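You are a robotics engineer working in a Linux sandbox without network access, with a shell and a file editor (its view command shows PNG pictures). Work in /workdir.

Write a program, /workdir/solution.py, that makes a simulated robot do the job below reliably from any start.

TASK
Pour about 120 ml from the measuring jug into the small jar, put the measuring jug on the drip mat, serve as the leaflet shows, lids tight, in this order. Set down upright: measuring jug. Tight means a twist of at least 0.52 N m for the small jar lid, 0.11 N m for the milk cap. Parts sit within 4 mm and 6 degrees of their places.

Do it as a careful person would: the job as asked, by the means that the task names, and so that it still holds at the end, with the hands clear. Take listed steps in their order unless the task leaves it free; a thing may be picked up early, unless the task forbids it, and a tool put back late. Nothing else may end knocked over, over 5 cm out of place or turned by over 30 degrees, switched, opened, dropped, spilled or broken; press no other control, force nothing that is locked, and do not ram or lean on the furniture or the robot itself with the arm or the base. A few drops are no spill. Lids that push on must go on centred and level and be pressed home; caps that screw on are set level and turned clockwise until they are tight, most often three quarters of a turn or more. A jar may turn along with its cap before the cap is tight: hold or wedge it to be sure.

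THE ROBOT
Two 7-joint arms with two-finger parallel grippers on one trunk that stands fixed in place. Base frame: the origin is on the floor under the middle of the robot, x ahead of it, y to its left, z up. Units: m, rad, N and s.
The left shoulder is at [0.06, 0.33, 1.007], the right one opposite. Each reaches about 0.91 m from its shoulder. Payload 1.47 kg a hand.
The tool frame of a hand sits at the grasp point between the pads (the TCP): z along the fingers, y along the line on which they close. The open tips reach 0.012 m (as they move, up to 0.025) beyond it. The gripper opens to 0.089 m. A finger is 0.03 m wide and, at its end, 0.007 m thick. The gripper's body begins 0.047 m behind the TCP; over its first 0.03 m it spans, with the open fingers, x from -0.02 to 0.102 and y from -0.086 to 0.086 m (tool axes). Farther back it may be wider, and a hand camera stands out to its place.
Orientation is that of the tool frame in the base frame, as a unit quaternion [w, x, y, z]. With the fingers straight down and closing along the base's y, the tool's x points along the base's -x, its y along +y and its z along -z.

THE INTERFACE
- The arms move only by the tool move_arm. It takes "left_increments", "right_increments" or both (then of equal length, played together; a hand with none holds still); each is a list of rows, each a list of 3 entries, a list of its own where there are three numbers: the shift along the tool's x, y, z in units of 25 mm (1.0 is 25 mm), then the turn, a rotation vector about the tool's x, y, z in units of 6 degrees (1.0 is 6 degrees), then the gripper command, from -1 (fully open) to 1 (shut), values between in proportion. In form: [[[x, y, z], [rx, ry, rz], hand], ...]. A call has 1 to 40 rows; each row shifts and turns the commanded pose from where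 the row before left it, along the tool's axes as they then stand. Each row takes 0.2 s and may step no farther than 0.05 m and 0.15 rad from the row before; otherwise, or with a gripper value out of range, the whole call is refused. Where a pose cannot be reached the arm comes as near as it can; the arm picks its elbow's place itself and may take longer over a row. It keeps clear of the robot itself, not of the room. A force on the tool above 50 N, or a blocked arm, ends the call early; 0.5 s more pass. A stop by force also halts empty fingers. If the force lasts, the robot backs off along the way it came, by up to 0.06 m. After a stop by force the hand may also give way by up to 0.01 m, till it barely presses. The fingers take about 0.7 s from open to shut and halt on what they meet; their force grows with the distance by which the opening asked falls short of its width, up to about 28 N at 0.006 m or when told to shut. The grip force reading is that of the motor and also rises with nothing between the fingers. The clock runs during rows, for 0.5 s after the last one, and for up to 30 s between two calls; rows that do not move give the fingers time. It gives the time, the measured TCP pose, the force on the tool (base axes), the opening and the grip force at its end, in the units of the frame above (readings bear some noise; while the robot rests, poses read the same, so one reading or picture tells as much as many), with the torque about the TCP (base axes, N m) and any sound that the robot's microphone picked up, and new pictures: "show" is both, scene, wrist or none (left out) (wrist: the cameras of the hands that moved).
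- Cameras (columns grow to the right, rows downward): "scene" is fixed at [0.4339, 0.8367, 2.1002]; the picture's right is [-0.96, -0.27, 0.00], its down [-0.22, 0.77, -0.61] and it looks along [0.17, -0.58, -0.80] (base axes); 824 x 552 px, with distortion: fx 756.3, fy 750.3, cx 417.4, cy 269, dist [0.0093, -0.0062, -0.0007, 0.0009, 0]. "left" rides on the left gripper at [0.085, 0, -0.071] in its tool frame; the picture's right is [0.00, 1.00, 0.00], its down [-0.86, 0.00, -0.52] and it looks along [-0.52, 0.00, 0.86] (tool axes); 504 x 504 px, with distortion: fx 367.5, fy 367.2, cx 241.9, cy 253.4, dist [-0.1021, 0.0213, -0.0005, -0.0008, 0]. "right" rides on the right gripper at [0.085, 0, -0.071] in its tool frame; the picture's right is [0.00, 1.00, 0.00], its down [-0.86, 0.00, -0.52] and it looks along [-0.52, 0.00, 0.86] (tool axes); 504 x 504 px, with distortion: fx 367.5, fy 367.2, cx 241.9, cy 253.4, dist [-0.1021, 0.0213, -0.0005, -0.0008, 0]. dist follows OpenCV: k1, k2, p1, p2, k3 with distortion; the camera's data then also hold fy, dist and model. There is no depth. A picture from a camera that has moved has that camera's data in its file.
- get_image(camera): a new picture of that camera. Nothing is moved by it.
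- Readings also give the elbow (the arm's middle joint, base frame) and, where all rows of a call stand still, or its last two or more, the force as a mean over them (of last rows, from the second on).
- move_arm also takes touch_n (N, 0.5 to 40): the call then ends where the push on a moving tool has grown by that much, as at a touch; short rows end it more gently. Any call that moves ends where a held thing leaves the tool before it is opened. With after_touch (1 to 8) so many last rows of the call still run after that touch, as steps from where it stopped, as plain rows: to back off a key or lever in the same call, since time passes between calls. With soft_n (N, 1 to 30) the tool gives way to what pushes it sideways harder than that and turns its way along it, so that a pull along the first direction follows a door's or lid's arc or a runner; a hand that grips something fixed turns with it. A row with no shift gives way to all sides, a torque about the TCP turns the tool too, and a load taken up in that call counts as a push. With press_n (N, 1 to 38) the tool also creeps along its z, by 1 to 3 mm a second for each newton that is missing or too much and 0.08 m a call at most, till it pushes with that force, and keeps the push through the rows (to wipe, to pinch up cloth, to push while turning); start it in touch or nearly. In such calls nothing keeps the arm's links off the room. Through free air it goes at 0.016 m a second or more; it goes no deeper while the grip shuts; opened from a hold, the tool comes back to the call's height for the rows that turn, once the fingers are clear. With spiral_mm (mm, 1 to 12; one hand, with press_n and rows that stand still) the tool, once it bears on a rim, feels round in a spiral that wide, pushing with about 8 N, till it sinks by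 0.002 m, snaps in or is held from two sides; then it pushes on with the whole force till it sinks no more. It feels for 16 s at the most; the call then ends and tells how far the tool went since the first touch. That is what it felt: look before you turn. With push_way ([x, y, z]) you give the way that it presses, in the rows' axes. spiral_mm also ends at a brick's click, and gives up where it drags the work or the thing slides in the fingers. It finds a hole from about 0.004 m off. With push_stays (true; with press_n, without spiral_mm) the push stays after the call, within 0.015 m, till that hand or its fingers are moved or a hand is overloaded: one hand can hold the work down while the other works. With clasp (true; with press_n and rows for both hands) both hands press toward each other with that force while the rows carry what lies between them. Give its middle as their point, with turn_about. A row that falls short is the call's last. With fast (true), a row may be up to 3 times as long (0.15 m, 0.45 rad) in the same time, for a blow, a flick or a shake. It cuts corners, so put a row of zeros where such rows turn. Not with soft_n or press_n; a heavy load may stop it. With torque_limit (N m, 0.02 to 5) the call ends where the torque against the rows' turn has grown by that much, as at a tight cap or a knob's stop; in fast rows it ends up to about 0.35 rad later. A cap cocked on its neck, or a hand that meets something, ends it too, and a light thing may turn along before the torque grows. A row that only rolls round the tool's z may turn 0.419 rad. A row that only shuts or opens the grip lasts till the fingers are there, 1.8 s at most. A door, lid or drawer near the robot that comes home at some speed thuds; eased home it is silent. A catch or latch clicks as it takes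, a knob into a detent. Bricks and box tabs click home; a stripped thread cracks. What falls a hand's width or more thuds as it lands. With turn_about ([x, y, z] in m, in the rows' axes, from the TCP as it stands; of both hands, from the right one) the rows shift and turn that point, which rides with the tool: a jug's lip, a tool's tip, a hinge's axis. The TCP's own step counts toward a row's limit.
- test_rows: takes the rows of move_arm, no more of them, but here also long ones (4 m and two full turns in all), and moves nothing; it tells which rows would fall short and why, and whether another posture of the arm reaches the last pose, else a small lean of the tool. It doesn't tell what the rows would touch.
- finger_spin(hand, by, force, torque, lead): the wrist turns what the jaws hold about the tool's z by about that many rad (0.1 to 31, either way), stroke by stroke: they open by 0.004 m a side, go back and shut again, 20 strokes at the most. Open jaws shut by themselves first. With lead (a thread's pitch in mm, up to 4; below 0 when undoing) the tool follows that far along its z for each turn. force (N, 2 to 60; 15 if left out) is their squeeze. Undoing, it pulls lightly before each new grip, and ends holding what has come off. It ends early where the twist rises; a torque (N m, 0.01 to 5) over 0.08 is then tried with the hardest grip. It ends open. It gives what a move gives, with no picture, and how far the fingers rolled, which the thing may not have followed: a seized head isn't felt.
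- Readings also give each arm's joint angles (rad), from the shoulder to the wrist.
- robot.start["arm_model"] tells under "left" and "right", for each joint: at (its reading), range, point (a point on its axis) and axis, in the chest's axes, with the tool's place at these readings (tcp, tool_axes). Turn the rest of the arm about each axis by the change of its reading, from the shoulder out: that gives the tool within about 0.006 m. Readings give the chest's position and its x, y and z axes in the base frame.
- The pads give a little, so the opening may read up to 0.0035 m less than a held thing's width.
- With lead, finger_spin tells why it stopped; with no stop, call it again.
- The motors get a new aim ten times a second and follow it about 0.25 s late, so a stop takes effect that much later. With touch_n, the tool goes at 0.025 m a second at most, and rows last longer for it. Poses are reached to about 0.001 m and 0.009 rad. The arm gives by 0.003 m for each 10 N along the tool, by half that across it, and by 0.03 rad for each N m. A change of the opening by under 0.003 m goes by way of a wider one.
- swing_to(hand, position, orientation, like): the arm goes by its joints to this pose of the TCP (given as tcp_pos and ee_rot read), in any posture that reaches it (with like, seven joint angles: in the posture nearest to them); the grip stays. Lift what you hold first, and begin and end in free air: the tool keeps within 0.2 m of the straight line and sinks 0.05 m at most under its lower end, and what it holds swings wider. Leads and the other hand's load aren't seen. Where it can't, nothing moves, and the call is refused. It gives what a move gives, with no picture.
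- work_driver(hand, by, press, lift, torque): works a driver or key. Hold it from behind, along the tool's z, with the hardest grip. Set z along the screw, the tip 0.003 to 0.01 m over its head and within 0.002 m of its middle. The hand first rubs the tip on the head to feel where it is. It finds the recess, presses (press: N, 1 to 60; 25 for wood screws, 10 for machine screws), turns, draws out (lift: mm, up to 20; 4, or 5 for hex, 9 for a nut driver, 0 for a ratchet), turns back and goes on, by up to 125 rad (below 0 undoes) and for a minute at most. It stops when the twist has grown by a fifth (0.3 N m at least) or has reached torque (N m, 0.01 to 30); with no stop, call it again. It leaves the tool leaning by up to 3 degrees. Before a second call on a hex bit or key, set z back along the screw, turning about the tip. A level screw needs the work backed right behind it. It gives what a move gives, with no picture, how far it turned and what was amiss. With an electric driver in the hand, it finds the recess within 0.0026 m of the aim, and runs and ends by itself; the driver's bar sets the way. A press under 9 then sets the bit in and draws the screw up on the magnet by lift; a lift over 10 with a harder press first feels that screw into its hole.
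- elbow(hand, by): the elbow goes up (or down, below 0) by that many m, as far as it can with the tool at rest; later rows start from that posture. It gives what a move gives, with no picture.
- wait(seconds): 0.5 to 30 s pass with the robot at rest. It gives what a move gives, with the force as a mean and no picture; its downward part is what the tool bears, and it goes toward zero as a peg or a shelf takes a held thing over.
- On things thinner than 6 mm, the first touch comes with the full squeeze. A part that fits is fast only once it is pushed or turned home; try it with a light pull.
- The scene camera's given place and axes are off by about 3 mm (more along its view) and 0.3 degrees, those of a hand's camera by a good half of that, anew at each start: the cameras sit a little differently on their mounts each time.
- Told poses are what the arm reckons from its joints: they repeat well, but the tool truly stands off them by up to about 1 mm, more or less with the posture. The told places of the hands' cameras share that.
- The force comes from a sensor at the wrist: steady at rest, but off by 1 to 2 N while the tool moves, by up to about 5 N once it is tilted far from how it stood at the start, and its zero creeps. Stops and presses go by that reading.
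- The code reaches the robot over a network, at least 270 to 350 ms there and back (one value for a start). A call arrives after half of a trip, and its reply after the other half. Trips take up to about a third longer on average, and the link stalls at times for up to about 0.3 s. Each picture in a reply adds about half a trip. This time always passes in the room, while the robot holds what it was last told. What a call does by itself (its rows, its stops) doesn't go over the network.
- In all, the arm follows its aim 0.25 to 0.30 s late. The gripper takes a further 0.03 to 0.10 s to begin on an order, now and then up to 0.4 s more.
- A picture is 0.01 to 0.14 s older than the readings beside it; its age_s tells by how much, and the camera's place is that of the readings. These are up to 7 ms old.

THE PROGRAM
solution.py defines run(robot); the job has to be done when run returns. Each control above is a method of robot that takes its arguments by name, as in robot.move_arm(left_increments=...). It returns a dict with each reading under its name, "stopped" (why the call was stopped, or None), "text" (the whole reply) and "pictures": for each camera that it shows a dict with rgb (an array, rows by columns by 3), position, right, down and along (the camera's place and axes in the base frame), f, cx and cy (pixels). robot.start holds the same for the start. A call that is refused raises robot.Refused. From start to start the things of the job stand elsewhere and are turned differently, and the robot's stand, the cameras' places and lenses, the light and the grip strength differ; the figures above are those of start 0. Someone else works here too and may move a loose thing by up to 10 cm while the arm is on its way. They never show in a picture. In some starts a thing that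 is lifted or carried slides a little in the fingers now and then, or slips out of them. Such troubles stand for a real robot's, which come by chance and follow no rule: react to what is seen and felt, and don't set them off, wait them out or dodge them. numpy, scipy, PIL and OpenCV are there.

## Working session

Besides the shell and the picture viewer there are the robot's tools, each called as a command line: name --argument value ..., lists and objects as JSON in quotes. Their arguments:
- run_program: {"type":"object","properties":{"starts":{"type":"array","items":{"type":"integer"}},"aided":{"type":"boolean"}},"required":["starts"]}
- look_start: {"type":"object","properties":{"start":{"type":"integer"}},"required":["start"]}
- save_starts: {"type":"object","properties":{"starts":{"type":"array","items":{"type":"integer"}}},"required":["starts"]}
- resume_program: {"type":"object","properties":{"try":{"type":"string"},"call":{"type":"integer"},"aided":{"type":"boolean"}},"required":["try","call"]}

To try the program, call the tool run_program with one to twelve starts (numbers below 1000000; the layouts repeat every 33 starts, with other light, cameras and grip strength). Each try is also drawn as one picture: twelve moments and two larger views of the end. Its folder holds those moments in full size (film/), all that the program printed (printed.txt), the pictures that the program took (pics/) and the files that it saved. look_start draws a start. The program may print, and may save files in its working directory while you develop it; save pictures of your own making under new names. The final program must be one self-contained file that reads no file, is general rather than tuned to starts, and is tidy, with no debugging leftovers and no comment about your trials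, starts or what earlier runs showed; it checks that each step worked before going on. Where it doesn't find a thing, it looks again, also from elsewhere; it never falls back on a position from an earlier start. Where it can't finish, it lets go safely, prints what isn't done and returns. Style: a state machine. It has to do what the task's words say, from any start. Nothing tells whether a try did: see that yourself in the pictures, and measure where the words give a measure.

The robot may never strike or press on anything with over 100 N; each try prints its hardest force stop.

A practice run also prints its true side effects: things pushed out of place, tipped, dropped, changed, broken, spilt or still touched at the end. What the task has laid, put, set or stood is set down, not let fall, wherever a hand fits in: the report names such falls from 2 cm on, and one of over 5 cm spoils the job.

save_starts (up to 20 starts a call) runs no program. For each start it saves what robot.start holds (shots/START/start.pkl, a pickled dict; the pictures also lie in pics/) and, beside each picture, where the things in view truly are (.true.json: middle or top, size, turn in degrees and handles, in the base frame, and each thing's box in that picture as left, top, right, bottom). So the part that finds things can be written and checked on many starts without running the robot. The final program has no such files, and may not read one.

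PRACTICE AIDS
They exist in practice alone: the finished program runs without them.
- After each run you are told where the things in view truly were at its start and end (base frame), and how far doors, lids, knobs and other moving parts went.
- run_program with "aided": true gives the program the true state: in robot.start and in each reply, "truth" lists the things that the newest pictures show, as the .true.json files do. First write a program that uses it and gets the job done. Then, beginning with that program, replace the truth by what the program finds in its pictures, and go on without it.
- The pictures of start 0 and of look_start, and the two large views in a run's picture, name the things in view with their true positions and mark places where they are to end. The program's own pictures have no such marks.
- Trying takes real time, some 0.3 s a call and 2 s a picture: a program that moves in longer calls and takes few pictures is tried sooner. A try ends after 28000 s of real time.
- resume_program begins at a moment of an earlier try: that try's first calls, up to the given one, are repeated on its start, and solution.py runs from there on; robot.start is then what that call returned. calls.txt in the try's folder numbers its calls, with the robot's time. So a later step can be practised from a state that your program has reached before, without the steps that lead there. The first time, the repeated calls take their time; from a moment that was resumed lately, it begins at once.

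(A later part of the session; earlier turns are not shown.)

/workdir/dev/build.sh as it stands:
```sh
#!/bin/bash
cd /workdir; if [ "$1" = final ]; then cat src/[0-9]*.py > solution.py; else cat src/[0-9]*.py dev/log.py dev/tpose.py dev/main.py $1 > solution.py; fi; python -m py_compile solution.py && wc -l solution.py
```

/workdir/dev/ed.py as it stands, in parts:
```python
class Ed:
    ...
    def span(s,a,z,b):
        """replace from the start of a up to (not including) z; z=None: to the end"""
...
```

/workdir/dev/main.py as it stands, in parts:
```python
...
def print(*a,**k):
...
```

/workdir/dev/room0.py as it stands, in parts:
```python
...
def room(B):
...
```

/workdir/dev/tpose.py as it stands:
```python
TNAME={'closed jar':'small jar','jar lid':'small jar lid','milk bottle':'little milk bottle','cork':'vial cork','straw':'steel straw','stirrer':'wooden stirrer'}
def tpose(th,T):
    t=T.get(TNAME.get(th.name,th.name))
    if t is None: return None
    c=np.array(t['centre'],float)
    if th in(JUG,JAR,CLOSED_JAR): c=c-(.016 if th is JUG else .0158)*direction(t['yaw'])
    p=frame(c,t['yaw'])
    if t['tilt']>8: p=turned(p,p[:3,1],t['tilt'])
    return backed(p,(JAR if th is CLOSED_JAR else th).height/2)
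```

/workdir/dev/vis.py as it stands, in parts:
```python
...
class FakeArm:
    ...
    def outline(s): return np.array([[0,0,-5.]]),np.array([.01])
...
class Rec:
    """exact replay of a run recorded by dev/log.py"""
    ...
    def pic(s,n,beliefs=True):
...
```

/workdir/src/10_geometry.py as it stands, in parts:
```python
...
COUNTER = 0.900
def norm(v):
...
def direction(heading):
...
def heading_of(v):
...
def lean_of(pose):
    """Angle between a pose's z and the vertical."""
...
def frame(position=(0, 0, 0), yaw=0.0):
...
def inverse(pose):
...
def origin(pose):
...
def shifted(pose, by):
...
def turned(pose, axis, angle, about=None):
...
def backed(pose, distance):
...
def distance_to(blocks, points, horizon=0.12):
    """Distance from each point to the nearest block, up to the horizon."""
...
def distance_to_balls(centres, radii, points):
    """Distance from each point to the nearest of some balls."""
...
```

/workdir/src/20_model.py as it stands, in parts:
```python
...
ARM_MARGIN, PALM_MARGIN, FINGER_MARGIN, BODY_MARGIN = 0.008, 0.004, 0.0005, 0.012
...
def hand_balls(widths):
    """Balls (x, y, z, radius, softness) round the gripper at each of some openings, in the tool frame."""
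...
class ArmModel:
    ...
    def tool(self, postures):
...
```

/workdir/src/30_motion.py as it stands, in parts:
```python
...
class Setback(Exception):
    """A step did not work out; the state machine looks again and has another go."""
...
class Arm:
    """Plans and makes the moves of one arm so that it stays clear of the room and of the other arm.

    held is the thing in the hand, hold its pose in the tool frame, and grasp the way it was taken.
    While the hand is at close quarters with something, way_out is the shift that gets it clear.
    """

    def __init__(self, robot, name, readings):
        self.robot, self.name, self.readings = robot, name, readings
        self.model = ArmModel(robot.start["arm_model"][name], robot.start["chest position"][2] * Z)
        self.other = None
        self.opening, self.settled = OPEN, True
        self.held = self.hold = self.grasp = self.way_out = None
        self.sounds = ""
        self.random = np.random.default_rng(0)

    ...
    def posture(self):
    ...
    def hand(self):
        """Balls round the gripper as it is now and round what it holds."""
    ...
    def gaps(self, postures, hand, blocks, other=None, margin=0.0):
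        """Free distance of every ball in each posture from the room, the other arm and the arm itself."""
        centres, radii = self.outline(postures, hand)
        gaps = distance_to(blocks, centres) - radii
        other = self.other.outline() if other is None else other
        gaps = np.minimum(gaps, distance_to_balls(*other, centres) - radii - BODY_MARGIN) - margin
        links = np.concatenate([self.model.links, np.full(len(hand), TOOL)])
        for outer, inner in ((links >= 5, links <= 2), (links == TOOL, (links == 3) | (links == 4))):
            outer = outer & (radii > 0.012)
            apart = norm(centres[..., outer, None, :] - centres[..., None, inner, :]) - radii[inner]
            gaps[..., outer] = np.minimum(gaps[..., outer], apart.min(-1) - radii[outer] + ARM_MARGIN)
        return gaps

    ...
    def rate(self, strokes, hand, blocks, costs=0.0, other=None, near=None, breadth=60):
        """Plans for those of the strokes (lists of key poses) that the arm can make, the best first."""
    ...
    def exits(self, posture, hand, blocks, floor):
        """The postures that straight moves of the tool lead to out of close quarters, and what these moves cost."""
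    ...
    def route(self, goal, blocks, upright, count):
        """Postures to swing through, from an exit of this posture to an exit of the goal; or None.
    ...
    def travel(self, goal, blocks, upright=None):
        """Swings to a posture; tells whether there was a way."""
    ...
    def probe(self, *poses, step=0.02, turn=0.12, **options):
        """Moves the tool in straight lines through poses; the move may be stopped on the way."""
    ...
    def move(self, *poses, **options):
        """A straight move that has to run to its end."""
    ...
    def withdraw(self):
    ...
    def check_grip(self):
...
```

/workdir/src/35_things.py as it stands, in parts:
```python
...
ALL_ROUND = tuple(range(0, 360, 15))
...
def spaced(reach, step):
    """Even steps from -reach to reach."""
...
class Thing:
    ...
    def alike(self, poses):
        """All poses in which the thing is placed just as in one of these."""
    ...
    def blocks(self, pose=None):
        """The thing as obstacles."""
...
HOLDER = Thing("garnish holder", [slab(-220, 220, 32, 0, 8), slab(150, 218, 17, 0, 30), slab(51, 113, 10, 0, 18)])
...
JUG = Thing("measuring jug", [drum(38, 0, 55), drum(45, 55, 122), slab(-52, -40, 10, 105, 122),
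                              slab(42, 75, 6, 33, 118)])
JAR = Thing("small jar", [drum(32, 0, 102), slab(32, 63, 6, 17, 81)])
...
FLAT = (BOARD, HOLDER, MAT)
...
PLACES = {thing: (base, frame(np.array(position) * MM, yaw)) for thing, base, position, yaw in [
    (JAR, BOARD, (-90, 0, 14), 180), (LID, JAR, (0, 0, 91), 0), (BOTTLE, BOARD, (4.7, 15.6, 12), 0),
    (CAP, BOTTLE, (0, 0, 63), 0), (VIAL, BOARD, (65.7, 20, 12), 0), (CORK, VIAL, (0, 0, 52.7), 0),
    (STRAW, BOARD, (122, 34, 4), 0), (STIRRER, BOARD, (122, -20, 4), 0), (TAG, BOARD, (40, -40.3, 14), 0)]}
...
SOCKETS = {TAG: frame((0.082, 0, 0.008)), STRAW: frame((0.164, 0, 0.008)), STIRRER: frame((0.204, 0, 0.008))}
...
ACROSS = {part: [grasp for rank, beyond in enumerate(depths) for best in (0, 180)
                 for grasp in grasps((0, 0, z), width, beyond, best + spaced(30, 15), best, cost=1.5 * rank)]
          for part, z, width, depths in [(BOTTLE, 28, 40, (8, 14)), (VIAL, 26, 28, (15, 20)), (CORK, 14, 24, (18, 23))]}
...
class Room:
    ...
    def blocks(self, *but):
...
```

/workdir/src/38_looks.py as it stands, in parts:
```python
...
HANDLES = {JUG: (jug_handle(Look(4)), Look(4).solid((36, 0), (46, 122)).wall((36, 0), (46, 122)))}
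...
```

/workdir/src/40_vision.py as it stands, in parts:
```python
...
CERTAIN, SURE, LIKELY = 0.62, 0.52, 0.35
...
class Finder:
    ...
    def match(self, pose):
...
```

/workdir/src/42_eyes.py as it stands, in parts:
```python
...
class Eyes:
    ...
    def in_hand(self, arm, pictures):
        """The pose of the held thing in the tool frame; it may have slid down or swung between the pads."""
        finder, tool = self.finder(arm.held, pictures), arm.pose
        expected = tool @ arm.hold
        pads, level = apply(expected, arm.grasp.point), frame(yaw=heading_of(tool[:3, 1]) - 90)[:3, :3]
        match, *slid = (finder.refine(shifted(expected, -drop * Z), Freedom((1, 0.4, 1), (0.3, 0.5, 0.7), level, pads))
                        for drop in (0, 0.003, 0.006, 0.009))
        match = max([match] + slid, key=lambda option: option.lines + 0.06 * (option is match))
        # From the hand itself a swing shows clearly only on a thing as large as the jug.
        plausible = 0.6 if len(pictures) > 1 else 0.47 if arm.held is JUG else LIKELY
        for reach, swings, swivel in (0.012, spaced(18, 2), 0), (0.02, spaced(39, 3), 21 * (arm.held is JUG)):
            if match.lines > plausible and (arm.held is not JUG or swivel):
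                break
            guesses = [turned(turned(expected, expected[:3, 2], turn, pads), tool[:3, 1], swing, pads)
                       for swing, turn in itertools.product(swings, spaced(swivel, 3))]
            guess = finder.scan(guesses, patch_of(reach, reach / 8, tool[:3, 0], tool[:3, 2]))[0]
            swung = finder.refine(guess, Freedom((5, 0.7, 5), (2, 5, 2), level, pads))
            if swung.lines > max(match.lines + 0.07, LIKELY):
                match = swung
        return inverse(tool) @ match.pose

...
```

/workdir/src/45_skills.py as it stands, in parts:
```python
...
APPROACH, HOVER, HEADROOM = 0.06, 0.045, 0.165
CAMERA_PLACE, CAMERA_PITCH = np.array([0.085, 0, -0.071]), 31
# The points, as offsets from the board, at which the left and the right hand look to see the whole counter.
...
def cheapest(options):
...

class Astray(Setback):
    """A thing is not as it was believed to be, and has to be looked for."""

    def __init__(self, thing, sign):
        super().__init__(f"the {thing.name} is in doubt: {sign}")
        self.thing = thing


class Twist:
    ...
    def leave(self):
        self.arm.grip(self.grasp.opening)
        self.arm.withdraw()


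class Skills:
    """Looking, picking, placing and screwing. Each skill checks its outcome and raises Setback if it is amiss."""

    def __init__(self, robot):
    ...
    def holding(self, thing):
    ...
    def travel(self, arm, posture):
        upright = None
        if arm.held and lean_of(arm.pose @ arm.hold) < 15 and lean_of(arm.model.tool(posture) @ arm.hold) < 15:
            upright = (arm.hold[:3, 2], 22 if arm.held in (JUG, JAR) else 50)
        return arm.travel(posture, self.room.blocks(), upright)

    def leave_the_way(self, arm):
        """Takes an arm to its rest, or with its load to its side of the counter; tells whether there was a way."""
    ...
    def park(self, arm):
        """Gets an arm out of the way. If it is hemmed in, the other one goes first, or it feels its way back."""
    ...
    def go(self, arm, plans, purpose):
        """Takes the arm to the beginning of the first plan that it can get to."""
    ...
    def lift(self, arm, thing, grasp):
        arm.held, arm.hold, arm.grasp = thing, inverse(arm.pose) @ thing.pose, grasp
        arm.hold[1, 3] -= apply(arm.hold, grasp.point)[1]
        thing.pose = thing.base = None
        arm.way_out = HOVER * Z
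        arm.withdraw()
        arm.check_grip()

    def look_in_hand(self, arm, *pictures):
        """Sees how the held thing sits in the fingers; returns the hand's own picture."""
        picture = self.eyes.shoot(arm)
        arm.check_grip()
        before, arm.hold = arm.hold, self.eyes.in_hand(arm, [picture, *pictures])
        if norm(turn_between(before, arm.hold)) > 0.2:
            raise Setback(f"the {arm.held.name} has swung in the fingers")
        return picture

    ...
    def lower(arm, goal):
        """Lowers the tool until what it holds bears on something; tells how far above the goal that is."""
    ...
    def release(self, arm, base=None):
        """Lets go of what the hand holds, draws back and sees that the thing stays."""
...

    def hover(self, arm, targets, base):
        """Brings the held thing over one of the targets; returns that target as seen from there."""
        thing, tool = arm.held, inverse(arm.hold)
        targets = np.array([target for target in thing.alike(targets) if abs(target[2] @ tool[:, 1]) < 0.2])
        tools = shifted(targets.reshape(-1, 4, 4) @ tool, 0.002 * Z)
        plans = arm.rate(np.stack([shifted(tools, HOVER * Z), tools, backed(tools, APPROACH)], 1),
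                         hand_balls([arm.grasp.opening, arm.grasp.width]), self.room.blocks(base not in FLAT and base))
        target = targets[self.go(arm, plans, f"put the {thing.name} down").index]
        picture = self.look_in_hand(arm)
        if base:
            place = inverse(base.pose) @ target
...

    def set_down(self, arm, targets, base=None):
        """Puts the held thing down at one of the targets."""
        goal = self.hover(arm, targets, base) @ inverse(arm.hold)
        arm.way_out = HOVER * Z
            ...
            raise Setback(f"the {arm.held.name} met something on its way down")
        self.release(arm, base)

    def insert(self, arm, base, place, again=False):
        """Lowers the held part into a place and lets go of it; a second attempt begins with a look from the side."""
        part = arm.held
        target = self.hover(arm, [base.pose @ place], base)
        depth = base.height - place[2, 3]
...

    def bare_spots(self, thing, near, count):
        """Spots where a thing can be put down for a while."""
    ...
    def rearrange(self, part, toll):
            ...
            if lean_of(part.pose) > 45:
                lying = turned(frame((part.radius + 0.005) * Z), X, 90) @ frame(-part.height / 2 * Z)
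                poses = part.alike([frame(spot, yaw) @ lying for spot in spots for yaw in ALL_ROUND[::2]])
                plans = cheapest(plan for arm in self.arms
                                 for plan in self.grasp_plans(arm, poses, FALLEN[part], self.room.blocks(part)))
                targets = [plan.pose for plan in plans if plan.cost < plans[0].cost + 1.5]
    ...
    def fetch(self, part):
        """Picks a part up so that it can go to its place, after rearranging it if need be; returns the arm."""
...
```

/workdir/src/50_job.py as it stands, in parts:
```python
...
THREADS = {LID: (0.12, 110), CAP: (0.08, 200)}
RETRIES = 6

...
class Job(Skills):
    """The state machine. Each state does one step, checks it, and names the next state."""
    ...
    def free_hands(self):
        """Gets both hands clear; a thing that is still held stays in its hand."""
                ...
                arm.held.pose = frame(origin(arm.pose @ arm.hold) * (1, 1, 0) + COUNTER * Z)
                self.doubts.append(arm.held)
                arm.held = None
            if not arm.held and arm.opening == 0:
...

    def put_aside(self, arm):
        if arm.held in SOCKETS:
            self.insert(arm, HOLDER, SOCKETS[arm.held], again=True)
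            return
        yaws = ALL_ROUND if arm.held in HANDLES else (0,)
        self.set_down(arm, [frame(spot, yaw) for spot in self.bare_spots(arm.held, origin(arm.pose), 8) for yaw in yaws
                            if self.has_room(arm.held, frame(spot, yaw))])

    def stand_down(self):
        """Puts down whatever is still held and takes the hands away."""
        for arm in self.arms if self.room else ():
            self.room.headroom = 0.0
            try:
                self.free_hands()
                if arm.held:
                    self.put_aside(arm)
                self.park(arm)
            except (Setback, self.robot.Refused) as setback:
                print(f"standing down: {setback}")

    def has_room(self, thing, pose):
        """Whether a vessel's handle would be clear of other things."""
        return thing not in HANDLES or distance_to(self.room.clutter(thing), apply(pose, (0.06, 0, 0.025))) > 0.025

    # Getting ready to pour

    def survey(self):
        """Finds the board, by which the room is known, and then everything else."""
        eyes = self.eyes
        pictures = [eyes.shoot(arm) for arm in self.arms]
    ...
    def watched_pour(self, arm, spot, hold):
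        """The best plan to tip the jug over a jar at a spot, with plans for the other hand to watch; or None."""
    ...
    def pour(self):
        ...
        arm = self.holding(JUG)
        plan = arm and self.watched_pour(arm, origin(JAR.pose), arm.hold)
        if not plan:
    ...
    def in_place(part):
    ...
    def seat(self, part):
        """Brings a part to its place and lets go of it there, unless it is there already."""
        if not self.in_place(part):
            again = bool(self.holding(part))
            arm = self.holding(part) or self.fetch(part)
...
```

```bash
cd /workdir && cat dev/vis.py | head -70; cat dev/mock.py; grep -n "MARGIN" src/*.py | head -4
```

```text
# offline vision helpers
exec(open('/workdir/dev/off.py').read())
import json,os,re
CAM=None
def tool_of(d):
    A=np.array([d['right'],d['down'],d['along']],float); c,s=np.cos(np.radians(31.12)),np.sin(np.radians(31.12))
    M=np.array([[0,1,0],[-c,0,-s],[-s,0,c]]); p=np.eye(4); p[:3,:3]=A.T@M; p[:3,3]=np.array(d['position'])-p[:3,:3]@[.085,0,-.0706]; return p
def rawpic(f):
    f=f.replace('.png',''); d=json.load(open(f+'.json')); d['rgb']=cv2.imread(f+'.png')[:,:,::-1].copy(); return d
def draw(pic,items,s=2,g=.7,crop=None,mask=False,size=None,text=''):
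    im=(255*(pic.rgb[:,:,::-1]/255.)**g).astype(np.uint8)
    if mask: im[pic.free_depth<8]=im[pic.free_depth<8]//2+np.array([60,0,0],np.uint8)
    o=np.zeros(2)
    if crop is not None:
        P=np.concatenate([pic.project(ol.points) for ol in items]) if crop is True else pic.project(crop)
        if not len(P): P=np.array([[0,0],[500,500]])
        c=(P.min(0)+P.max(0))/2; h=(P.max(0)-P.min(0)).max()/2*1.15+10; o=c-h; s=size/(2*h)
        im=cv2.warpAffine(im,np.array([[s,0,-s*o[0]],[0,s,-s*o[1]]]),(size,size),flags=cv2.INTER_CUBIC)
    else: im=cv2.warpAffine(im,np.array([[s,0,0],[0,s,0.]]),(int(im.shape[1]*s),int(im.shape[0]*s)),flags=cv2.INTER_CUBIC)
    for ol in items:
        for p in pic.project(ol.points): cv2.circle(im,tuple(np.round((p-o)*s*16).astype(int).tolist()),11,(0,255,255),-1,cv2.LINE_AA,4)
    cv2.putText(im,text,(2,12),0,.42,(255,255,0),1)
    return im
def sheet(ims,cols,f='/workdir/tmp/m.png'):
    H=max(i.shape[0] for i in ims);W=max(i.shape[1] for i in ims); ims=[np.pad(i,((0,H-i.shape[0]),(0,W-i.shape[1]),(0,0))) for i in ims]
    while len(ims)%cols: ims.append(ims[0]*0)
    cv2.imwrite(f,np.vstack([np.hstack(ims[i:i+cols]) for i in range(0,len(ims),cols)]))
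def runpics(run):
    """[(file, hand, tcp, width, truth dict, context)] for the logged shots of an experiment run"""
    out=[]; last={}; files=sorted(f for f in glob.glob(f'/workdir/runs/{run}/pics/*.png') if '/000_' not in f); L=open(f'/workdir/runs/{run}/log.txt').read().split('\n')
    n=sum(l.startswith('PIC') for l in L); files=files[len(files)-n:]
    for l in L:
        m=re.match(r'[\d.]+ ([lr]) (\S+) .*?(\[.*?\]) \[.*?\] \[.*?\] ([\d.]+)',l)
        if m: last[m[1]]=(np.array(eval(m[3])),float(m[4]),m[2])
        if l.startswith('PIC'):
            _,k,h=l.split(); k=int(k); out.append((files[k-1],h,*last[h[0]],{t['name']:t for t in json.load(open(f'/workdir/runs/{run}/truth{k:03d}.json'))}))
    return out
class FakeArm:
    def __init__(s,name): s.name=name; s.held=None
    def outline(s): return np.array([[0,0,-5.]]),np.array([.01])
def replay(run):
    """pictures of an old experiment run, developed; yields (file,arm,picture,ctx,truth)"""
    i=int(run.split('start')[1]); setup(i%33); r=Rb(i%33); A={h:FakeArm(h) for h in('left','right')}
    for h,a in A.items():
        d=rawpic(f'/workdir/runs/008_start{i}/pics/000_{h}'); r.start['pictures'][h]=d; a.pose=tool_of(d); a.width=.0888
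    e=Eyes(r,list(A.values())); e.room=Room(origin(BOARD.pose)); TT={}
    for h,a in A.items(): e.develop(r.start['pictures'][h],a)
    for f,h,tcp,w,ctx,T in runpics(run):
        a=A[h]; d=rawpic(f); a.pose=tool_of(d); a.width=w; TT.update(T)
        for t in THINGS:
            if t is not BOARD and tpose(t,TT) is not None: t.pose=tpose(t,TT)
        if JAR.pose is not None and LID.pose is not None and norm(origin(LID.pose)-origin(JAR.pose)-.091*Z)<.0025: JAR.pose=LID.pose=None
        else: CLOSED_JAR.pose=None
        yield f,e,a,e.develop(d,a),ctx,T
BYNAME={t.name:t for t in THINGS}
class Rec:
    """exact replay of a run recorded by dev/log.py"""
    def __init__(s,run):
        s.dir=d=f'/workdir/runs/{run}'; s.start=pickle.load(open(d+'/rec/start.pkl','rb')); s.rd=dict(s.start); s.no=int(run.split('start')[1].split('_')[0])
        s.arms={h:Arm(s,h,s.rd) for h in('left','right')}; s.eyes=Eyes(s,list(s.arms.values()))
        s.recs=[pickle.load(open(f,'rb')) for f in sorted(glob.glob(d+'/rec/[0-9]*.pkl'))]
        s.files=sorted((f for f in glob.glob(d+'/pics/*.png') if '/000_' not in f),key=lambda f:int(f.split('/')[-1].split('_')[0]))[-len(s.recs):]
        for t in THINGS: t.pose=None
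        s.first=[s.eyes.develop(s.start['pictures'][c],s.arms.get(c)) for c in('scene','left','right') if c in s.start['pictures']]
        s.eyes.room=Room(board(s.no%33)); s.T={t['name']:t for t in s.start.get('truth',[])}
    def pic(s,n,beliefs=True):
        r=s.recs[n-1]; s.rd.update(r['readings']); s.T.update(r['truth']); s.r=r; s.arm=s.arms.get(r['cam'])
        if beliefs:
            for t in THINGS: t.pose=r['poses'].get(t.name)
        for h,a in s.arms.items(): a.held,a.hold=(BYNAME[r['held'][h][0]],r['held'][h][1]) if r['held'][h] else (None,None)
# kinematic stand-in (no contacts, perfect eyes): planning failures and exceptions offline. usage: mock.py "range(33)" [v]
exec(open('/workdir/dev/off.py').read())
import traceback; RETRIES=2
V=len(sys.argv)>2
class Mock:
    class Refused(Exception): pass
    def __init__(s,n):
        s.start=pickle.load(open(f'/workdir/shots/{n%33}/start.pkl','rb')); s.r=dict(s.start); s.r['stopped']=None
        s.m={h:ArmModel(s.start['arm_model'][h],1.0071*Z) for h in('left','right')}
    def set(s,h,q):
        if not np.isfinite(s.m[h].strain(q)) and not (np.isfinite(q).all() and (q>s.m[h].low).all() and (q<s.m[h].high).all()): raise Setback(f'MOCK lost {np.array(s.r[h+"_joint angles"]).round(2)} '+'/'.join(f.name for f in traceback.extract_stack()[-9:-4]))
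        p=s.m[h].tool(q); s.r.update({h+'_joint angles':q,h+'_tcp_pos':origin(p).round(4).tolist(),h+'_ee_rot':np.roll(Rotation.from_matrix(p[:3,:3]).as_quat(),1)}); return dict(s.r)
    def swing_to(s,hand,position,orientation,like): s.r['time_s']+=1.5+abs(np.array(like)-s.r[hand+'_joint angles']).max(); s.r['stopped']=None; return s.set(hand,np.array(like))
    def wait(s,seconds): s.r['time_s']+=seconds+.35; return dict(s.r)
    def move_arm(s,turn_about=(0,0,0),**k):
        h='left' if 'left_increments' in k else 'right'; q=np.array(s.r[h+'_joint angles']); p=s.m[h].tool(q)@frame(turn_about); P=[]
        assert 0<len(k[h+'_increments'])<=40
        for d,w,g in k[h+'_increments']:
            assert norm(np.array(w))*6<8.59 and norm(np.array(d))<2
            m=frame(np.array(d)*.025); m[:3,:3]=spin(np.radians(w)*6); p=p@m; P.append(p@frame(-np.array(turn_about)))
        if g<1: s.r[h+'_width']=(1-g)/2*.089; s.r[h+'_moment']=[0,0,0]
        s.r[h+'_grasp_force']=28; s.r['time_s']+=.85+.2*len(P); s.r['stopped']='torque' if k.get('torque_limit',0)>.2 else None
        if 'torque_limit' in k or 'push_stays' in k: s.r[h+'_moment']=[0,0,.8]
        return s.set(h,s.m[h].track(q[None],np.array([P]))[0,-1])
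def squeeze(arm,thing,grasp): arm.grip(0); arm.robot.r[arm.name+'_width']=arm.readings[arm.name+'_width']=grasp.width
class M:
    def __init__(s,p): s.pose=p; s.quality=s.lines=.8; s.handle_seen=True; s.length=500
class Eyes:
    def __init__(s,*a): pass
    def shoot(s,arm=None): return 1
    def find(s,t,p,near=None): return M(TRUE[t] if near is None else t.pose) if TRUE[t] is not None or near is not None else None
    def track(s,t,p,pose): return M(pose)
    def settle_on(s,t,p,pose): return M(pose)
    def in_hand(s,a,p): return a.hold
    def correct_aims(s,*a): pass
    def surfaces(s,p): return np.exp(-(FILLINGS-np.interp(J.tilt,[63,64,67,70,72,74,76,78,80,88],[-20,2,24,52,72,86,99,108,116,140]))**2)
_pick=Skills.pick
def pick(s,t,c):
    a=_pick(s,t,c); TXT.append(f'{t.name.split()[-1]}:{a.name[0]}{np.degrees(np.arctan2(-a.pose[2,2],a.pose[2,0])):.0f}/{c[0].cost:.0f}'); return a
Skills.pick=pick
_rt=Arm.route; RT=[]
def rt(s,*a):
    t0=time.process_time(); r=_rt(s,*a); RT.append((a[-1],0 if r is None else len(r),time.process_time()-t0))
    if V and r is None and a[-1]>30:
        hand=s.hand(); print('FAIL',s.name,s.posture,a[0],origin(s.pose),origin(s.model.tool(a[0])),yaw_of(s.pose),yaw_of(s.model.tool(a[0])),a[2])
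        floor=np.minimum(s.gaps(np.array([s.posture,a[0]]),hand,a[1]).min(0)-.002,0)
        for q in s.posture,a[0]:
            E,c=s.exits(q,hand,a[1],floor); C,rad=s.outline(E,hand)
            print(' exits',len(E),'room',((distance_to(a[1],C)-rad).min(1)*1000).round(),'arm',((distance_to_balls(*s.other.outline(),C)-rad-BODY_MARGIN).min(1)*1000).round())
        from collections import Counter; K=Counter(); _sc=Arm.swing_cost
        def sc(s,q0,q1,hand,bl,floor):
            c=_sc(s,q0,q1,hand,bl,floor)
            sh=np.linspace(0,1,30)[:,None]; Q=q0+sh*(q1-q0); C,rad=s.outline(Q,hand); m=.025*np.sqrt(4*sh*(1-sh))
            G=np.array([distance_to(bl,C)-rad-m,distance_to_balls(*s.other.outline(),C)-rad-BODY_MARGIN-m,s.gaps(Q,hand,bl)])-floor; k,t,b=np.unravel_index(G.argmin(),G.shape)
            K[('ok',round(c)) if np.isfinite(c) else f"{'room arm self'.split()[k]} b{b-len(s.model.balls)} s{t//10} {C[t,b].round(1)}"]+=1; return c
        Arm.swing_cost=sc; r=_rt(s,*a); Arm.swing_cost=_sc; print(' stops',r is not None,K.most_common(8),sum(K.values()))
        raise KeyError
    return r
Arm.route=rt
_ct=Skills.come_to_twist
def ct(s,*a):
    t=_ct(s,*a); TXT.append(f'[{t.arm.name[0]}{t.sense*t.sweep:.0f}'+(f'@{180-lean_of(t.start):.0f}' if lean_of(t.start)<179 else '')+'h'*(len(a)>2)+']'); return t
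Skills.come_to_twist=ct
FALL=pickle.load(open('/workdir/dev/fallen.pkl','rb')) if glob.glob('/workdir/dev/fallen.pkl') else {}
for n in eval(sys.argv[1]):
    setup(n%33); TRUE={t:FALL.get((n%33,t.name),t.pose) for t in THINGS}; TXT=[]; RT=[]; t0=time.process_time()
    for t in THINGS:
        if n>32 and TRUE[t] is not None and 80<lean_of(TRUE[t])<100: TRUE[t]=turned(TRUE[t],Z,n//33*90,t.middle)
    for t in THINGS: t.pose=t.base=None
    r=Mock(n); J=Job(r); _print=print; print=lambda *a:TXT.append('\n   !'+' '.join(map(str,a))) if 'served' not in a[0] else 0
    try: J.run()
    except Exception: TXT.append(traceback.format_exc()[-900:]*('KeyError\n' not in traceback.format_exc()))
    print=_print; print(n,f"{r.r['time_s']:.0f}s cpu{time.process_time()-t0:.0f} rt{sum(x[2] for x in RT):.0f}/{len(RT)} big{sum(x[0]>30 for x in RT)} fail{sum(x[0]>30 and not x[1] for x in RT)}",*[x for i,x in enumerate(TXT) if x[:1]!='\n' or x not in TXT[:i]],flush=True)
src/20_model.py:24:ARM_MARGIN, PALM_MARGIN, FINGER_MARGIN, BODY_MARGIN = 0.008, 0.004, 0.0005, 0.012
src/20_model.py:26:SWING_MARGIN = 0.025
src/20_model.py:36:    balls = [(x, y, z, r + PALM_MARGIN, 0.008) for x, y, z, r in PALM_BALLS]
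src/20_model.py:38:        balls += [(x, side * (width / 2 + out), tip_reach(width) - back, r + FINGER_MARGIN, 0.003)
```

```bash
cd /workdir && cat > tmp/w133.py <<'EOF'
exec(open('/workdir/dev/vis.py').read())
R=Rec('014_start133'); R.pic(27)
J=Job(R); J.left.readings.update(R.rd); J.room=J.eyes.room=R.eyes.room
a=J.left; a.held,a.hold=R.arms['left'].held,R.arms['left'].hold
plan=J.watched_pour(a,origin(JAR.pose),a.hold)
print(abs(plan.first-a.posture).max(), [round(v.cost,1) for v in plan.views[:6]])
s=J.right; bl=J.room.blocks(); hand=s.hand()
for v in plan.views[:3]:
    goal=v.first; print(goal.round(2), s.posture.round(2), origin(s.model.tool(goal)).round(2), s.route(goal,bl,None,100) is not None)
    floor=np.minimum(s.gaps(np.array([s.posture,goal]),hand,bl).min(0)-.002,0)
    for q in s.posture,goal:
        E,c=s.exits(q,hand,bl,floor); C,rad=s.outline(E,hand)
        print(' exits',len(E),'room',((distance_to(bl,C)-rad).min(1)*1000).round(),'arm',((distance_to_balls(*s.other.outline(),C)-rad-BODY_MARGIN).min(1)*1000).round())
    K=Counter(); _sc=Arm.swing_cost
    def sc(s,q0,q1,hand,bl,floor):
        c=_sc(s,q0,q1,hand,bl,floor)
        sh=np.linspace(0,1,30)[:,None]; Q=q0+sh*(q1-q0); C,rad=s.outline(Q,hand); m=.025*np.sqrt(4*sh*(1-sh))
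        G=np.array([distance_to(bl,C)-rad-m,distance_to_balls(*s.other.outline(),C)-rad-BODY_MARGIN-m,s.gaps(Q,hand,bl)])-floor; k,t,b=np.unravel_index(G.argmin(),G.shape)
        K[('ok',round(c)) if np.isfinite(c) else f"{'room arm self'.split()[k]} b{b-len(s.model.balls)} s{t//10} {C[t,b].round(1)}"]+=1; return c
    Arm.swing_cost=sc; r=s.route(goal,bl,None,100); Arm.swing_cost=_sc; print(' stops',r is not None,K.most_common(5),sum(K.values()))
EOF
python tmp/w133.py
```

```text
0.009880628925828555 [np.float64(0.5), np.float64(0.5), np.float64(0.6), np.float64(0.8), np.float64(0.9), np.float64(0.9)]
[ 0.27 -0.41 -0.56  2.29  0.38  1.55  1.02] [-0.86 -0.39 -0.17  1.68 -0.07  1.85 -0.17] [ 0.36 -0.32  1.03] False
 exits 9 room [57. 57. 57. 57. 57. 57. 57. 57. 57.] arm [ 5. 10. 15. 10. 15.  2. 13. 20. 24.]
 exits 17 room [57. 57. 57. 57. 57. 57. 57. 57. 57. 57. 57. 57. 57. 57. 57. 57. 57.] arm [63. 64. 65. 65. 65. 61. 59. 55. 44. 57. 54. 51. 53. 60. 57. 51. 40.]
 stops False [('arm b-26 s0 [ 0.1 -0.2  1.1]', 89), ('arm b-26 s1 [ 0.1 -0.3  1.1]', 73), (('ok', 2), 32), ('arm b-26 s1 [ 0.1 -0.2  1.1]', 27), ('arm b-25 s0 [ 0.1 -0.2  1.1]', 20)] 300
[ 0.23 -0.19 -0.47  2.1   0.4   1.69  0.78] [-0.86 -0.39 -0.17  1.68 -0.07  1.85 -0.17] [ 0.39 -0.31  1.03] False
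 exits 9 room [57. 57. 57. 57. 57. 57. 57. 57. 57.] arm [ 5. 10. 15. 10. 15.  2. 13. 20. 24.]
 exits 17 room [57. 57. 57. 57. 57. 54. 40. 35. 57. 57. 57. 57. 57. 57. 57. 57. 57.] arm [51. 52. 52. 50. 47. 45. 38. 28. 14. 56. 58. 47. 45. 45. 38. 30. 21.]
 stops False [('arm b-26 s1 [ 0.1 -0.3  1.1]', 127), ('arm b-26 s0 [ 0.1 -0.2  1.1]', 52), ('arm b-26 s1 [ 0.1 -0.2  1.1]', 37), (('ok', 2), 24), (('ok', 4), 13)] 300
[ 0.28 -0.7  -0.6   2.48  0.3   1.41  1.32] [-0.86 -0.39 -0.17  1.68 -0.07  1.85 -0.17] [ 0.34 -0.32  1.03] False
 exits 9 room [57. 57. 57. 57. 57. 57. 57. 57. 57.] arm [ 5. 10. 15. 10. 15.  2. 13. 20. 24.]
 exits 17 room [57. 57. 57. 57. 57. 57. 57. 57. 57. 57. 57. 57. 57. 57. 57. 57. 57.] arm [52. 49. 52. 70. 72. 67. 68. 69. 72. 44. 45. 55. 58. 66. 67. 69. 72.]
 stops False [('arm b-26 s0 [ 0.1 -0.2  1.1]', 122), ('arm b-26 s1 [ 0.1 -0.3  1.1]', 35), ('arm b-25 s0 [ 0.1 -0.2  1.1]', 33), ('arm b-26 s1 [ 0.1 -0.2  1.1]', 28), ('arm b-25 s1 [ 0.1 -0.2  1.1]', 17)] 300
```

```bash
cd /workdir && sed -n 1,147p src/10_geometry.py | grep -n "^def \|^[A-Z]" ; sed -n '/^def turned/,/^def [a-z_]*(/p' src/10_geometry.py; grep -n "JUG" src/38_looks.py | cut -c1-200; cat dev/ed.py; cat dev/main.py
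```

```text
4:X, Y, Z = np.eye(3)
5:COUNTER = 0.900
8:def norm(v):
12:def unit(v):
16:def wrap(angle):
20:def direction(heading):
25:def heading_of(v):
29:def lean_of(pose):
34:def spin(rotation_vector):
38:def frame(position=(0, 0, 0), yaw=0.0):
46:def inverse(pose):
50:def origin(pose):
54:def yaw_of(pose):
58:def apply(pose, points):
65:def shifted(pose, by):
71:def turned(pose, axis, angle, about=None):
79:def tool_pose(position, heading, pitch):
87:def backed(pose, distance):
91:def turn_between(a, b):
96:def blend(a, b, share):
102:def steps_between(a, b, step, turn):
106:def densify(strokes, step=0.02, turn=0.14):
116:def block(centre, half_x, half_y, low, high, yaw=0.0, rounding=0.0):
121:def post(centre, radius, low, high):
125:def distance_to(blocks, points, horizon=0.12):
143:def distance_to_balls(centres, radii, points):
def turned(pose, axis, angle, about=None):
    about = origin(pose) if about is None else about
    turn = np.eye(4)
    turn[:3, :3] = spin(unit(np.asarray(axis, float)) * np.radians(angle))
    turn[:3, 3] = about - turn[:3, :3] @ about
    return turn @ pose


def tool_pose(position, heading, pitch):
125:    JUG: jug_handle(Look(4, (20, 60, 60, GREY))).wall((33, 2), (36, 34), colour=GREY).wall((36, 34), (42.5, 116))
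151:HANDLES = {JUG: (jug_handle(Look(4)), Look(4).solid((36, 0), (46, 122)).wall((36, 0), (46, 122)))}
154:SCREENS = {**LOOKS, JUG: HANDLES[JUG][1]}
class Ed:
    def __init__(s,p):
        import glob; s.p=glob.glob(f'/workdir/src/{p}*')[0] if isinstance(p,int) or p[0].isdigit() else '/workdir/'+p; s.s=open(s.p).read()
    def __call__(s,a,b):
        assert s.s.count(a)==1,(s.s.count(a),a); s.s=s.s.replace(a,b); open(s.p,'w').write(s.s); return s
    def span(s,a,z,b):
        """replace from the start of a up to (not including) z; z=None: to the end"""
        assert s.s.count(a)==1,(s.s.count(a),a); i=s.s.index(a); j=len(s.s) if z is None else s.s.index(z,i+1); s.s=s.s[:i]+b+s.s[j:]; open(s.p,'w').write(s.s); return s

def _err(t,pose):
    n=TNAME.get(t.name,t.name)
    if n not in _NEW or pose is None: return '?'
    p=tpose(t,_TR); d=(apply(pose,Z*t.height/2)-apply(p,Z*t.height/2))*1000
    return '(%.1f,%.1f,%.1f)'%tuple(d)+(f' yaw{wrap(yaw_of(pose)-yaw_of(p)):.1f}' if len(t.turns)==1 else '')+f" lean{lean_of(pose):.1f}/{_TR[n]['tilt']}"
_track=Eyes.track
def _w(s,t,pics,pose):
    m=_track(s,t,pics,pose); log(f'   TRACK {t.name} l{m.lines:.2f} c{m.colours:.2f} n{m.length:.0f} moved{((origin(m.pose)-origin(pose))*1000).round(1)} err{_err(t,m.pose)}'); return m
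Eyes.track=_w
_inh=Eyes.in_hand
def _w(s,a,pic):
    h=_inh(s,a,pic); m=s.finder(a.held,pic).match(a.pose@h); log(f'   INHAND {a.held.name} l{m.lines:.2f} n{m.length:.0f} moved{((origin(h)-origin(a.hold))*1000).round(1)} {np.degrees(turn_between(a.hold,h)).round(1)} err{_err(a.held,a.pose@h)} was{_err(a.held,a.pose@a.hold)}'); return h
Eyes.in_hand=_w
_find=Eyes.find
def _w(s,t,pics,near=None):
    t0=time.process_time(); m=_find(s,t,pics,near); log(f'   FIND {t.name} {len(pics)}p',m and f'q{m.quality:.2f} h{m.handle_seen:d} {origin(m.pose).round(3)} err{_err(t,m.pose)}',f'cpu{time.process_time()-t0:.1f}'); return m
Eyes.find=_w
_surf=Eyes.surfaces
def _w(pic):
    c=_surf(pic); log(f'   LEVEL {FILLINGS[np.argmax(c)]} {c.max():.2f} tilt{_J[0].tilt:.1f} before{_J[0].poured}'); return c
Eyes.surfaces=staticmethod(_w)
_J=[]; _print=print
def print(*a,**k):
    if 'file' not in k: _print('!!',*a,file=_LOG); a=(f"[#{_N[0]} pic{_N[1]}]",)+a
    _print(*a,**k)
_BY={t.name:t for t in THINGS}
_STATES='survey stage_jar open_jar lay_lid_aside take_jug stage_jug pour put_jug_on_mat seat_jar fit_lid tighten_lid face_handle seat_bottle fit_cap seat_vial fit_cork seat_straw seat_stirrer seat_tag inspect'.split()
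def _save(j,name):
    e=j.eyes; nm=lambda t:t and t.name
    pickle.dump(dict(state=name,things={t.name:(t.pose,nm(t.base)) for t in THINGS},undone=j.undone,wound={t.name:v for t,v in j.wound.items()},poured=j.poured,tilt=j.tilt,centre=j.room and j.room.centre,
        arms={a.name:(nm(a.held),a.hold,a.grasp and a.grasp.__dict__,a.opening,a.way_out,e.mounts[a],e.mount_errors[a],e.counter_tones[a]) for a in j.arms}),open(f'rec/s{_N[0]}.pkl','wb'))
    log('STATE',name,'after call',_N[0])
def _wrap(name):
    f=getattr(Job,name)
    def _w(j): _save(j,name); return f(j)
    _w.__name__=name; setattr(Job,name,_w)
for _n in _STATES: _wrap(_n)
RESUME=None
def restore(robot,run,call):
    d=f'/workdir/runs/{run}/rec/'; s=pickle.load(open(d+f's{call}.pkl','rb')); s0=pickle.load(open(d+'start.pkl','rb'))
    now=robot.wait(seconds=.5); robot.start.update(s0); j=Job(robot); j.left.readings.update(now); _N[0]=call+1
    for n,(p,b) in s['things'].items(): _BY[n].pose,_BY[n].base=p,b and _BY[b]
    j.undone,j.poured,j.tilt=s['undone'],s['poured'],s['tilt']; j.wound.update({_BY[n]:v for n,v in s['wound'].items()}); e=j.eyes
    if s['centre'] is not None: j.room=e.room=Room(s['centre'])
    for a in j.arms:
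        h,a.hold,g,a.opening,a.way_out,e.mounts[a],e.mount_errors[a],e.counter_tones[a]=s['arms'][a.name]; a.held=h and _BY[h]; a.grasp=g and Grasp(**g)
    if s['state']!='survey': j.survey=getattr(j,s['state'])
    return j
def run(robot):
    try:
        _J.append(restore(robot,*RESUME[:2]) if RESUME else Job(robot)); savestart(robot)
        if RESUME and RESUME[2:]: setattr(_J[0],RESUME[2],None)
        _J[0].run()
    except TimeoutError: print('DEV TIME LIMIT; undone',_J[0].undone)
    except Exception: print(traceback.format_exc()[-900:])
    import resource; log('END cpu',round(time.process_time()),'real',round(time.time()-_T0),'MB',resource.getrusage(0).ru_maxrss//1000)
```

```bash
cd /workdir && sed -n 102,114p src/10_geometry.py && sed -n 8,14p src/10_geometry.py && cat > tmp/e.py <<'EOF'
import sys; sys.path.insert(0,'/workdir/dev'); from ed import Ed
e=Ed(30)
e("""        gaps = np.minimum(gaps, distance_to_balls(*other, centres) - radii - BODY_MARGIN) - margin
""","""        gaps = np.minimum(gaps, distance_to_balls(*other, centres) - radii - BODY_MARGIN)
        gaps -= margin * np.minimum(norm(centres - self.model.shoulder) / 0.4, 1)
""")
e=Ed(42)
e("""        plausible = 0.6 if len(pictures) > 1 else 0.47 if arm.held is JUG else LIKELY
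        for reach, swings, swivel in (0.012, spaced(18, 2), 0), (0.02, spaced(39, 3), 21 * (arm.held is JUG)):
            if match.lines > plausible and (arm.held is not JUG or swivel):
""","""        dangles = arm.held is JUG and arm.grasp.width < JUG.radius
        plausible = 0.6 if len(pictures) > 1 else 0.47 if dangles else 0.2 if arm.held is JUG else LIKELY
        for reach, swings, swivel in (0.012, spaced(18, 2), 0), (0.02, spaced(39, 3), 21 * dangles):
            if match.lines > plausible and (swivel or not dangles):
""")
e("a swing shows clearly only on a thing as large as the jug.","a swing shows clearly only on the jug when it hangs by its handle.")
e=Ed(45)
e("""class Astray(Setback):""",'''def lying(part, spots):
    """Poses in which a part lies on its side at one of some spots."""
    pose = turned(frame((part.radius + 0.005) * Z), X, 90) @ frame(-part.height / 2 * Z)
    return [frame(spot, yaw) @ pose for spot in spots for yaw in ALL_ROUND[::2]]


def landing(arm):
    """The tool's poses in the frame of a target; a jug that hangs askew lands on its edge and is rolled upright."""
    pose = arm.pose @ arm.hold
    if arm.held is not JUG or lean_of(pose) < ASKEW:
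        return [inverse(arm.hold)]
    edge = -0.033 * direction(heading_of(pose[2, :3]))
    return [turned(inverse(arm.hold), np.cross(Z, edge), lean, edge) for lean in np.linspace(lean_of(pose), 0, 6)]


class Astray(Setback):''')
e("""CAMERA_PLACE, CAMERA_PITCH =""","""ASKEW = 10
CAMERA_PLACE, CAMERA_PITCH =""")
e.span("        upright = None\n","        return arm.travel(","""        up, upright = arm.pose[2, :3], None
        if arm.held and lean_of(arm.pose @ arm.hold) < 45 and arm.model.tool(posture)[2, :3] @ up > 0.96:
            upright = (up, 22 if arm.held in (JUG, JAR) else 50)
""")
e("""        arm.withdraw()
        arm.check_grip()

    def look_in_hand""","""        arm.withdraw()
        arm.check_grip()
        if thing is JUG:
            self.look_in_hand(arm)

    def look_in_hand""")
e("""> 0.2:
            raise Setback(f"the {arm.held.name} has swung""","""> 0.2:
            arm.grasp.cost += 2
            raise Setback(f"the {arm.held.name} has swung""")
e.span("    def hover(self","        picture = self.look_in_hand(arm)\n        if base",'''    def place_plans(self, arm, targets, base=None):
        """Plans to put the held thing at one of the targets and draw back, the best first."""
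        targets = [target for target in arm.held.alike(targets) if abs(target[2, :3] @ arm.hold[1, :3]) < 0.2]
        tools = [shifted(np.reshape(targets, (-1, 4, 4)) @ tool, 0.002 * Z) for tool in landing(arm)]
        plans = arm.rate(np.stack([shifted(tools[0], HOVER * Z), *tools, backed(tools[-1], APPROACH)], 1),
                         hand_balls([arm.grasp.opening, arm.grasp.width]), self.room.blocks(base not in FLAT and base))
        for plan in plans:
            plan.target = targets[plan.index]
        return plans

    def hover(self, arm, targets, base):
        """Brings the held thing over one of the targets; returns that target as seen from there."""
        target = self.go(arm, self.place_plans(arm, targets, base), f"put the {arm.held.name} down").target
''')
e.span("        goal = self.hover(arm, targets, base) @","        self.release(arm, base)\n\n    def insert",'''        goal, *roll = self.hover(arm, targets, base) @ np.array(landing(arm))
        leeway = 0.02 if roll else 0.01
        arm.way_out = HOVER * Z
        arm.move(shifted(goal, (leeway + 0.002) * Z), step=0.01)
        short = self.lower(arm, goal)
        if short > leeway:
            raise Setback(f"the {arm.held.name} met something on its way down")
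        if roll:
            arm.probe(*shifted(np.array(roll), (short + 0.001) * Z), turn=0.05, touch_n=10)
''')
e.span("                lying = turned(frame((part.radius","                plans = cheapest(plan for arm in self.arms\n","""                poses = part.alike(lying(part, spots))
""")
e("""        arm.held, arm.hold, arm.grasp = thing, inverse(arm.pose) @ thing.pose, grasp
""","""        arm.held, arm.hold, arm.grasp, arm.attempts = thing, inverse(arm.pose) @ thing.pose, grasp, 0
""")
e("def insert(self, arm, base, place, again=False):","def insert(self, arm, base, place):")
e("""        part = arm.held
        target = self.hover(""","""        part, again = arm.held, arm.attempts > 0
        arm.attempts += 1
        target = self.hover(""")
e=Ed(30)
e("""        self.sounds = \"\"
""","""        self.attempts, self.sounds = 0, \"\"
""")
e("hold its pose in the tool frame, and grasp the way it was taken.\n    While","hold its pose in the tool frame, grasp the way it was taken, and attempts how often\n    it has been offered to its place. While")
e("way_out is the shift that gets it clear.\n","way_out is the shift\n    that gets it clear.\n")
e=Ed(50)
e("RETRIES = 6","RETRIES = 9")
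e("""                self.doubts.append(arm.held)
""","""                arm.grasp.cost += 1
                self.doubts.append(arm.held)
""")
e.span("    def put_aside(self","    def has_room(self",'''    def put_aside(self, arm):
        """Stands the held thing in its socket or on a bare spot; if the hand cannot do that, it is laid down."""
        thing = arm.held
        if thing in SOCKETS:
            self.insert(arm, HOLDER, SOCKETS[thing])
            return
        spots = self.bare_spots(thing, origin(arm.pose @ arm.hold), 8)
        targets = [frame(spot, yaw) for spot in spots for yaw in (ALL_ROUND if thing in HANDLES else (0,))
                   if self.has_room(thing, frame(spot, yaw))]
        self.set_down(arm, lying(thing, spots) if thing in ACROSS and not self.place_plans(arm, targets) else targets)

    def let_go(self, arm):
        """The last resort: lowers the load at the side of the counter until it bears on something."""
        self.leave_the_way(arm)
        arm.probe(shifted(arm.pose, (COUNTER - arm.pose[2, 3]) * Z), step=0.005, touch_n=4)
        self.release(arm)

    def stand_down(self):
        """Puts down whatever is still held and takes the hands away."""
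        for arm, step in itertools.product(self.arms if self.room else (), (self.put_aside, self.let_go, self.park)):
            self.room.headroom = 0.0
            try:
                self.free_hands()
                if arm.held or step == self.park:
                    step(arm)
            except (Setback, self.robot.Refused) as setback:
                print(f"standing down: {setback}")

''')
e("""        plan = arm and self.watched_pour(""","""        plan = arm and lean_of(arm.pose @ arm.hold) < ASKEW and self.watched_pour(""")
e.span("            again = bool(self.holding(part))","            if not self.in_place(part):\n                raise Astray(part, \"it does not sit",'''            arm, (base, place) = self.holding(part), PLACES[part]
            if arm and (arm.attempts > 1 + 2 * (part in SOCKETS) or not self.place_plans(arm, [base.pose @ place], base)):
                self.put_aside(arm)
            arm = self.holding(part) or self.fetch(part)
            self.park(arm.other)
            self.wound[part], arm.sounds = 0, ""
            self.insert(arm, base, place)
''')
EOF
python tmp/e.py && dev/build.sh && grep -n "again" src/*.py | cut -c1-140
```

```text
def steps_between(a, b, step, turn):
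    return int(np.ceil(max(np.max(norm(origin(b) - origin(a))) / step, np.max(norm(turn_between(a, b))) / turn, 1)))


def densify(strokes, step=0.02, turn=0.14):
    """Strokes (count, key poses, 4, 4) with poses filled in between their key poses."""
    poses = [strokes[:, 0]]
    for k in range(1, strokes.shape[1]):
        a, b = strokes[:, k - 1], strokes[:, k]
        count = steps_between(a, b, step, turn)
        poses += [blend(a, b, (i + 1) / count) for i in range(count)]
    return np.stack(poses, 1)

def norm(v):
    return np.linalg.norm(v, axis=-1)


def unit(v):
    return v / np.maximum(norm(v), 1e-12)[..., None]

2758 solution.py
src/30_motion.py:5:    """A step did not work out; the state machine looks again and has another go."""
src/38_looks.py:5:# Colours, against that of the counter: log red over green, log blue over green, log brightness.
src/42_eyes.py:113:        """Colours are judged against that of the bare counter."""
src/45_skills.py:89:        """The torque against the turn."""
src/45_skills.py:435:        part, again = arm.held, arm.attempts > 0
src/45_skills.py:439:        side_views = self.look_across(arm, base) if again else []
src/45_skills.py:446:        for offset in FEELERS[:None if again else 7]:
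src/50_job.py:74:        """Finds what is in doubt; when setbacks keep coming, looks over the whole counter again."""
```

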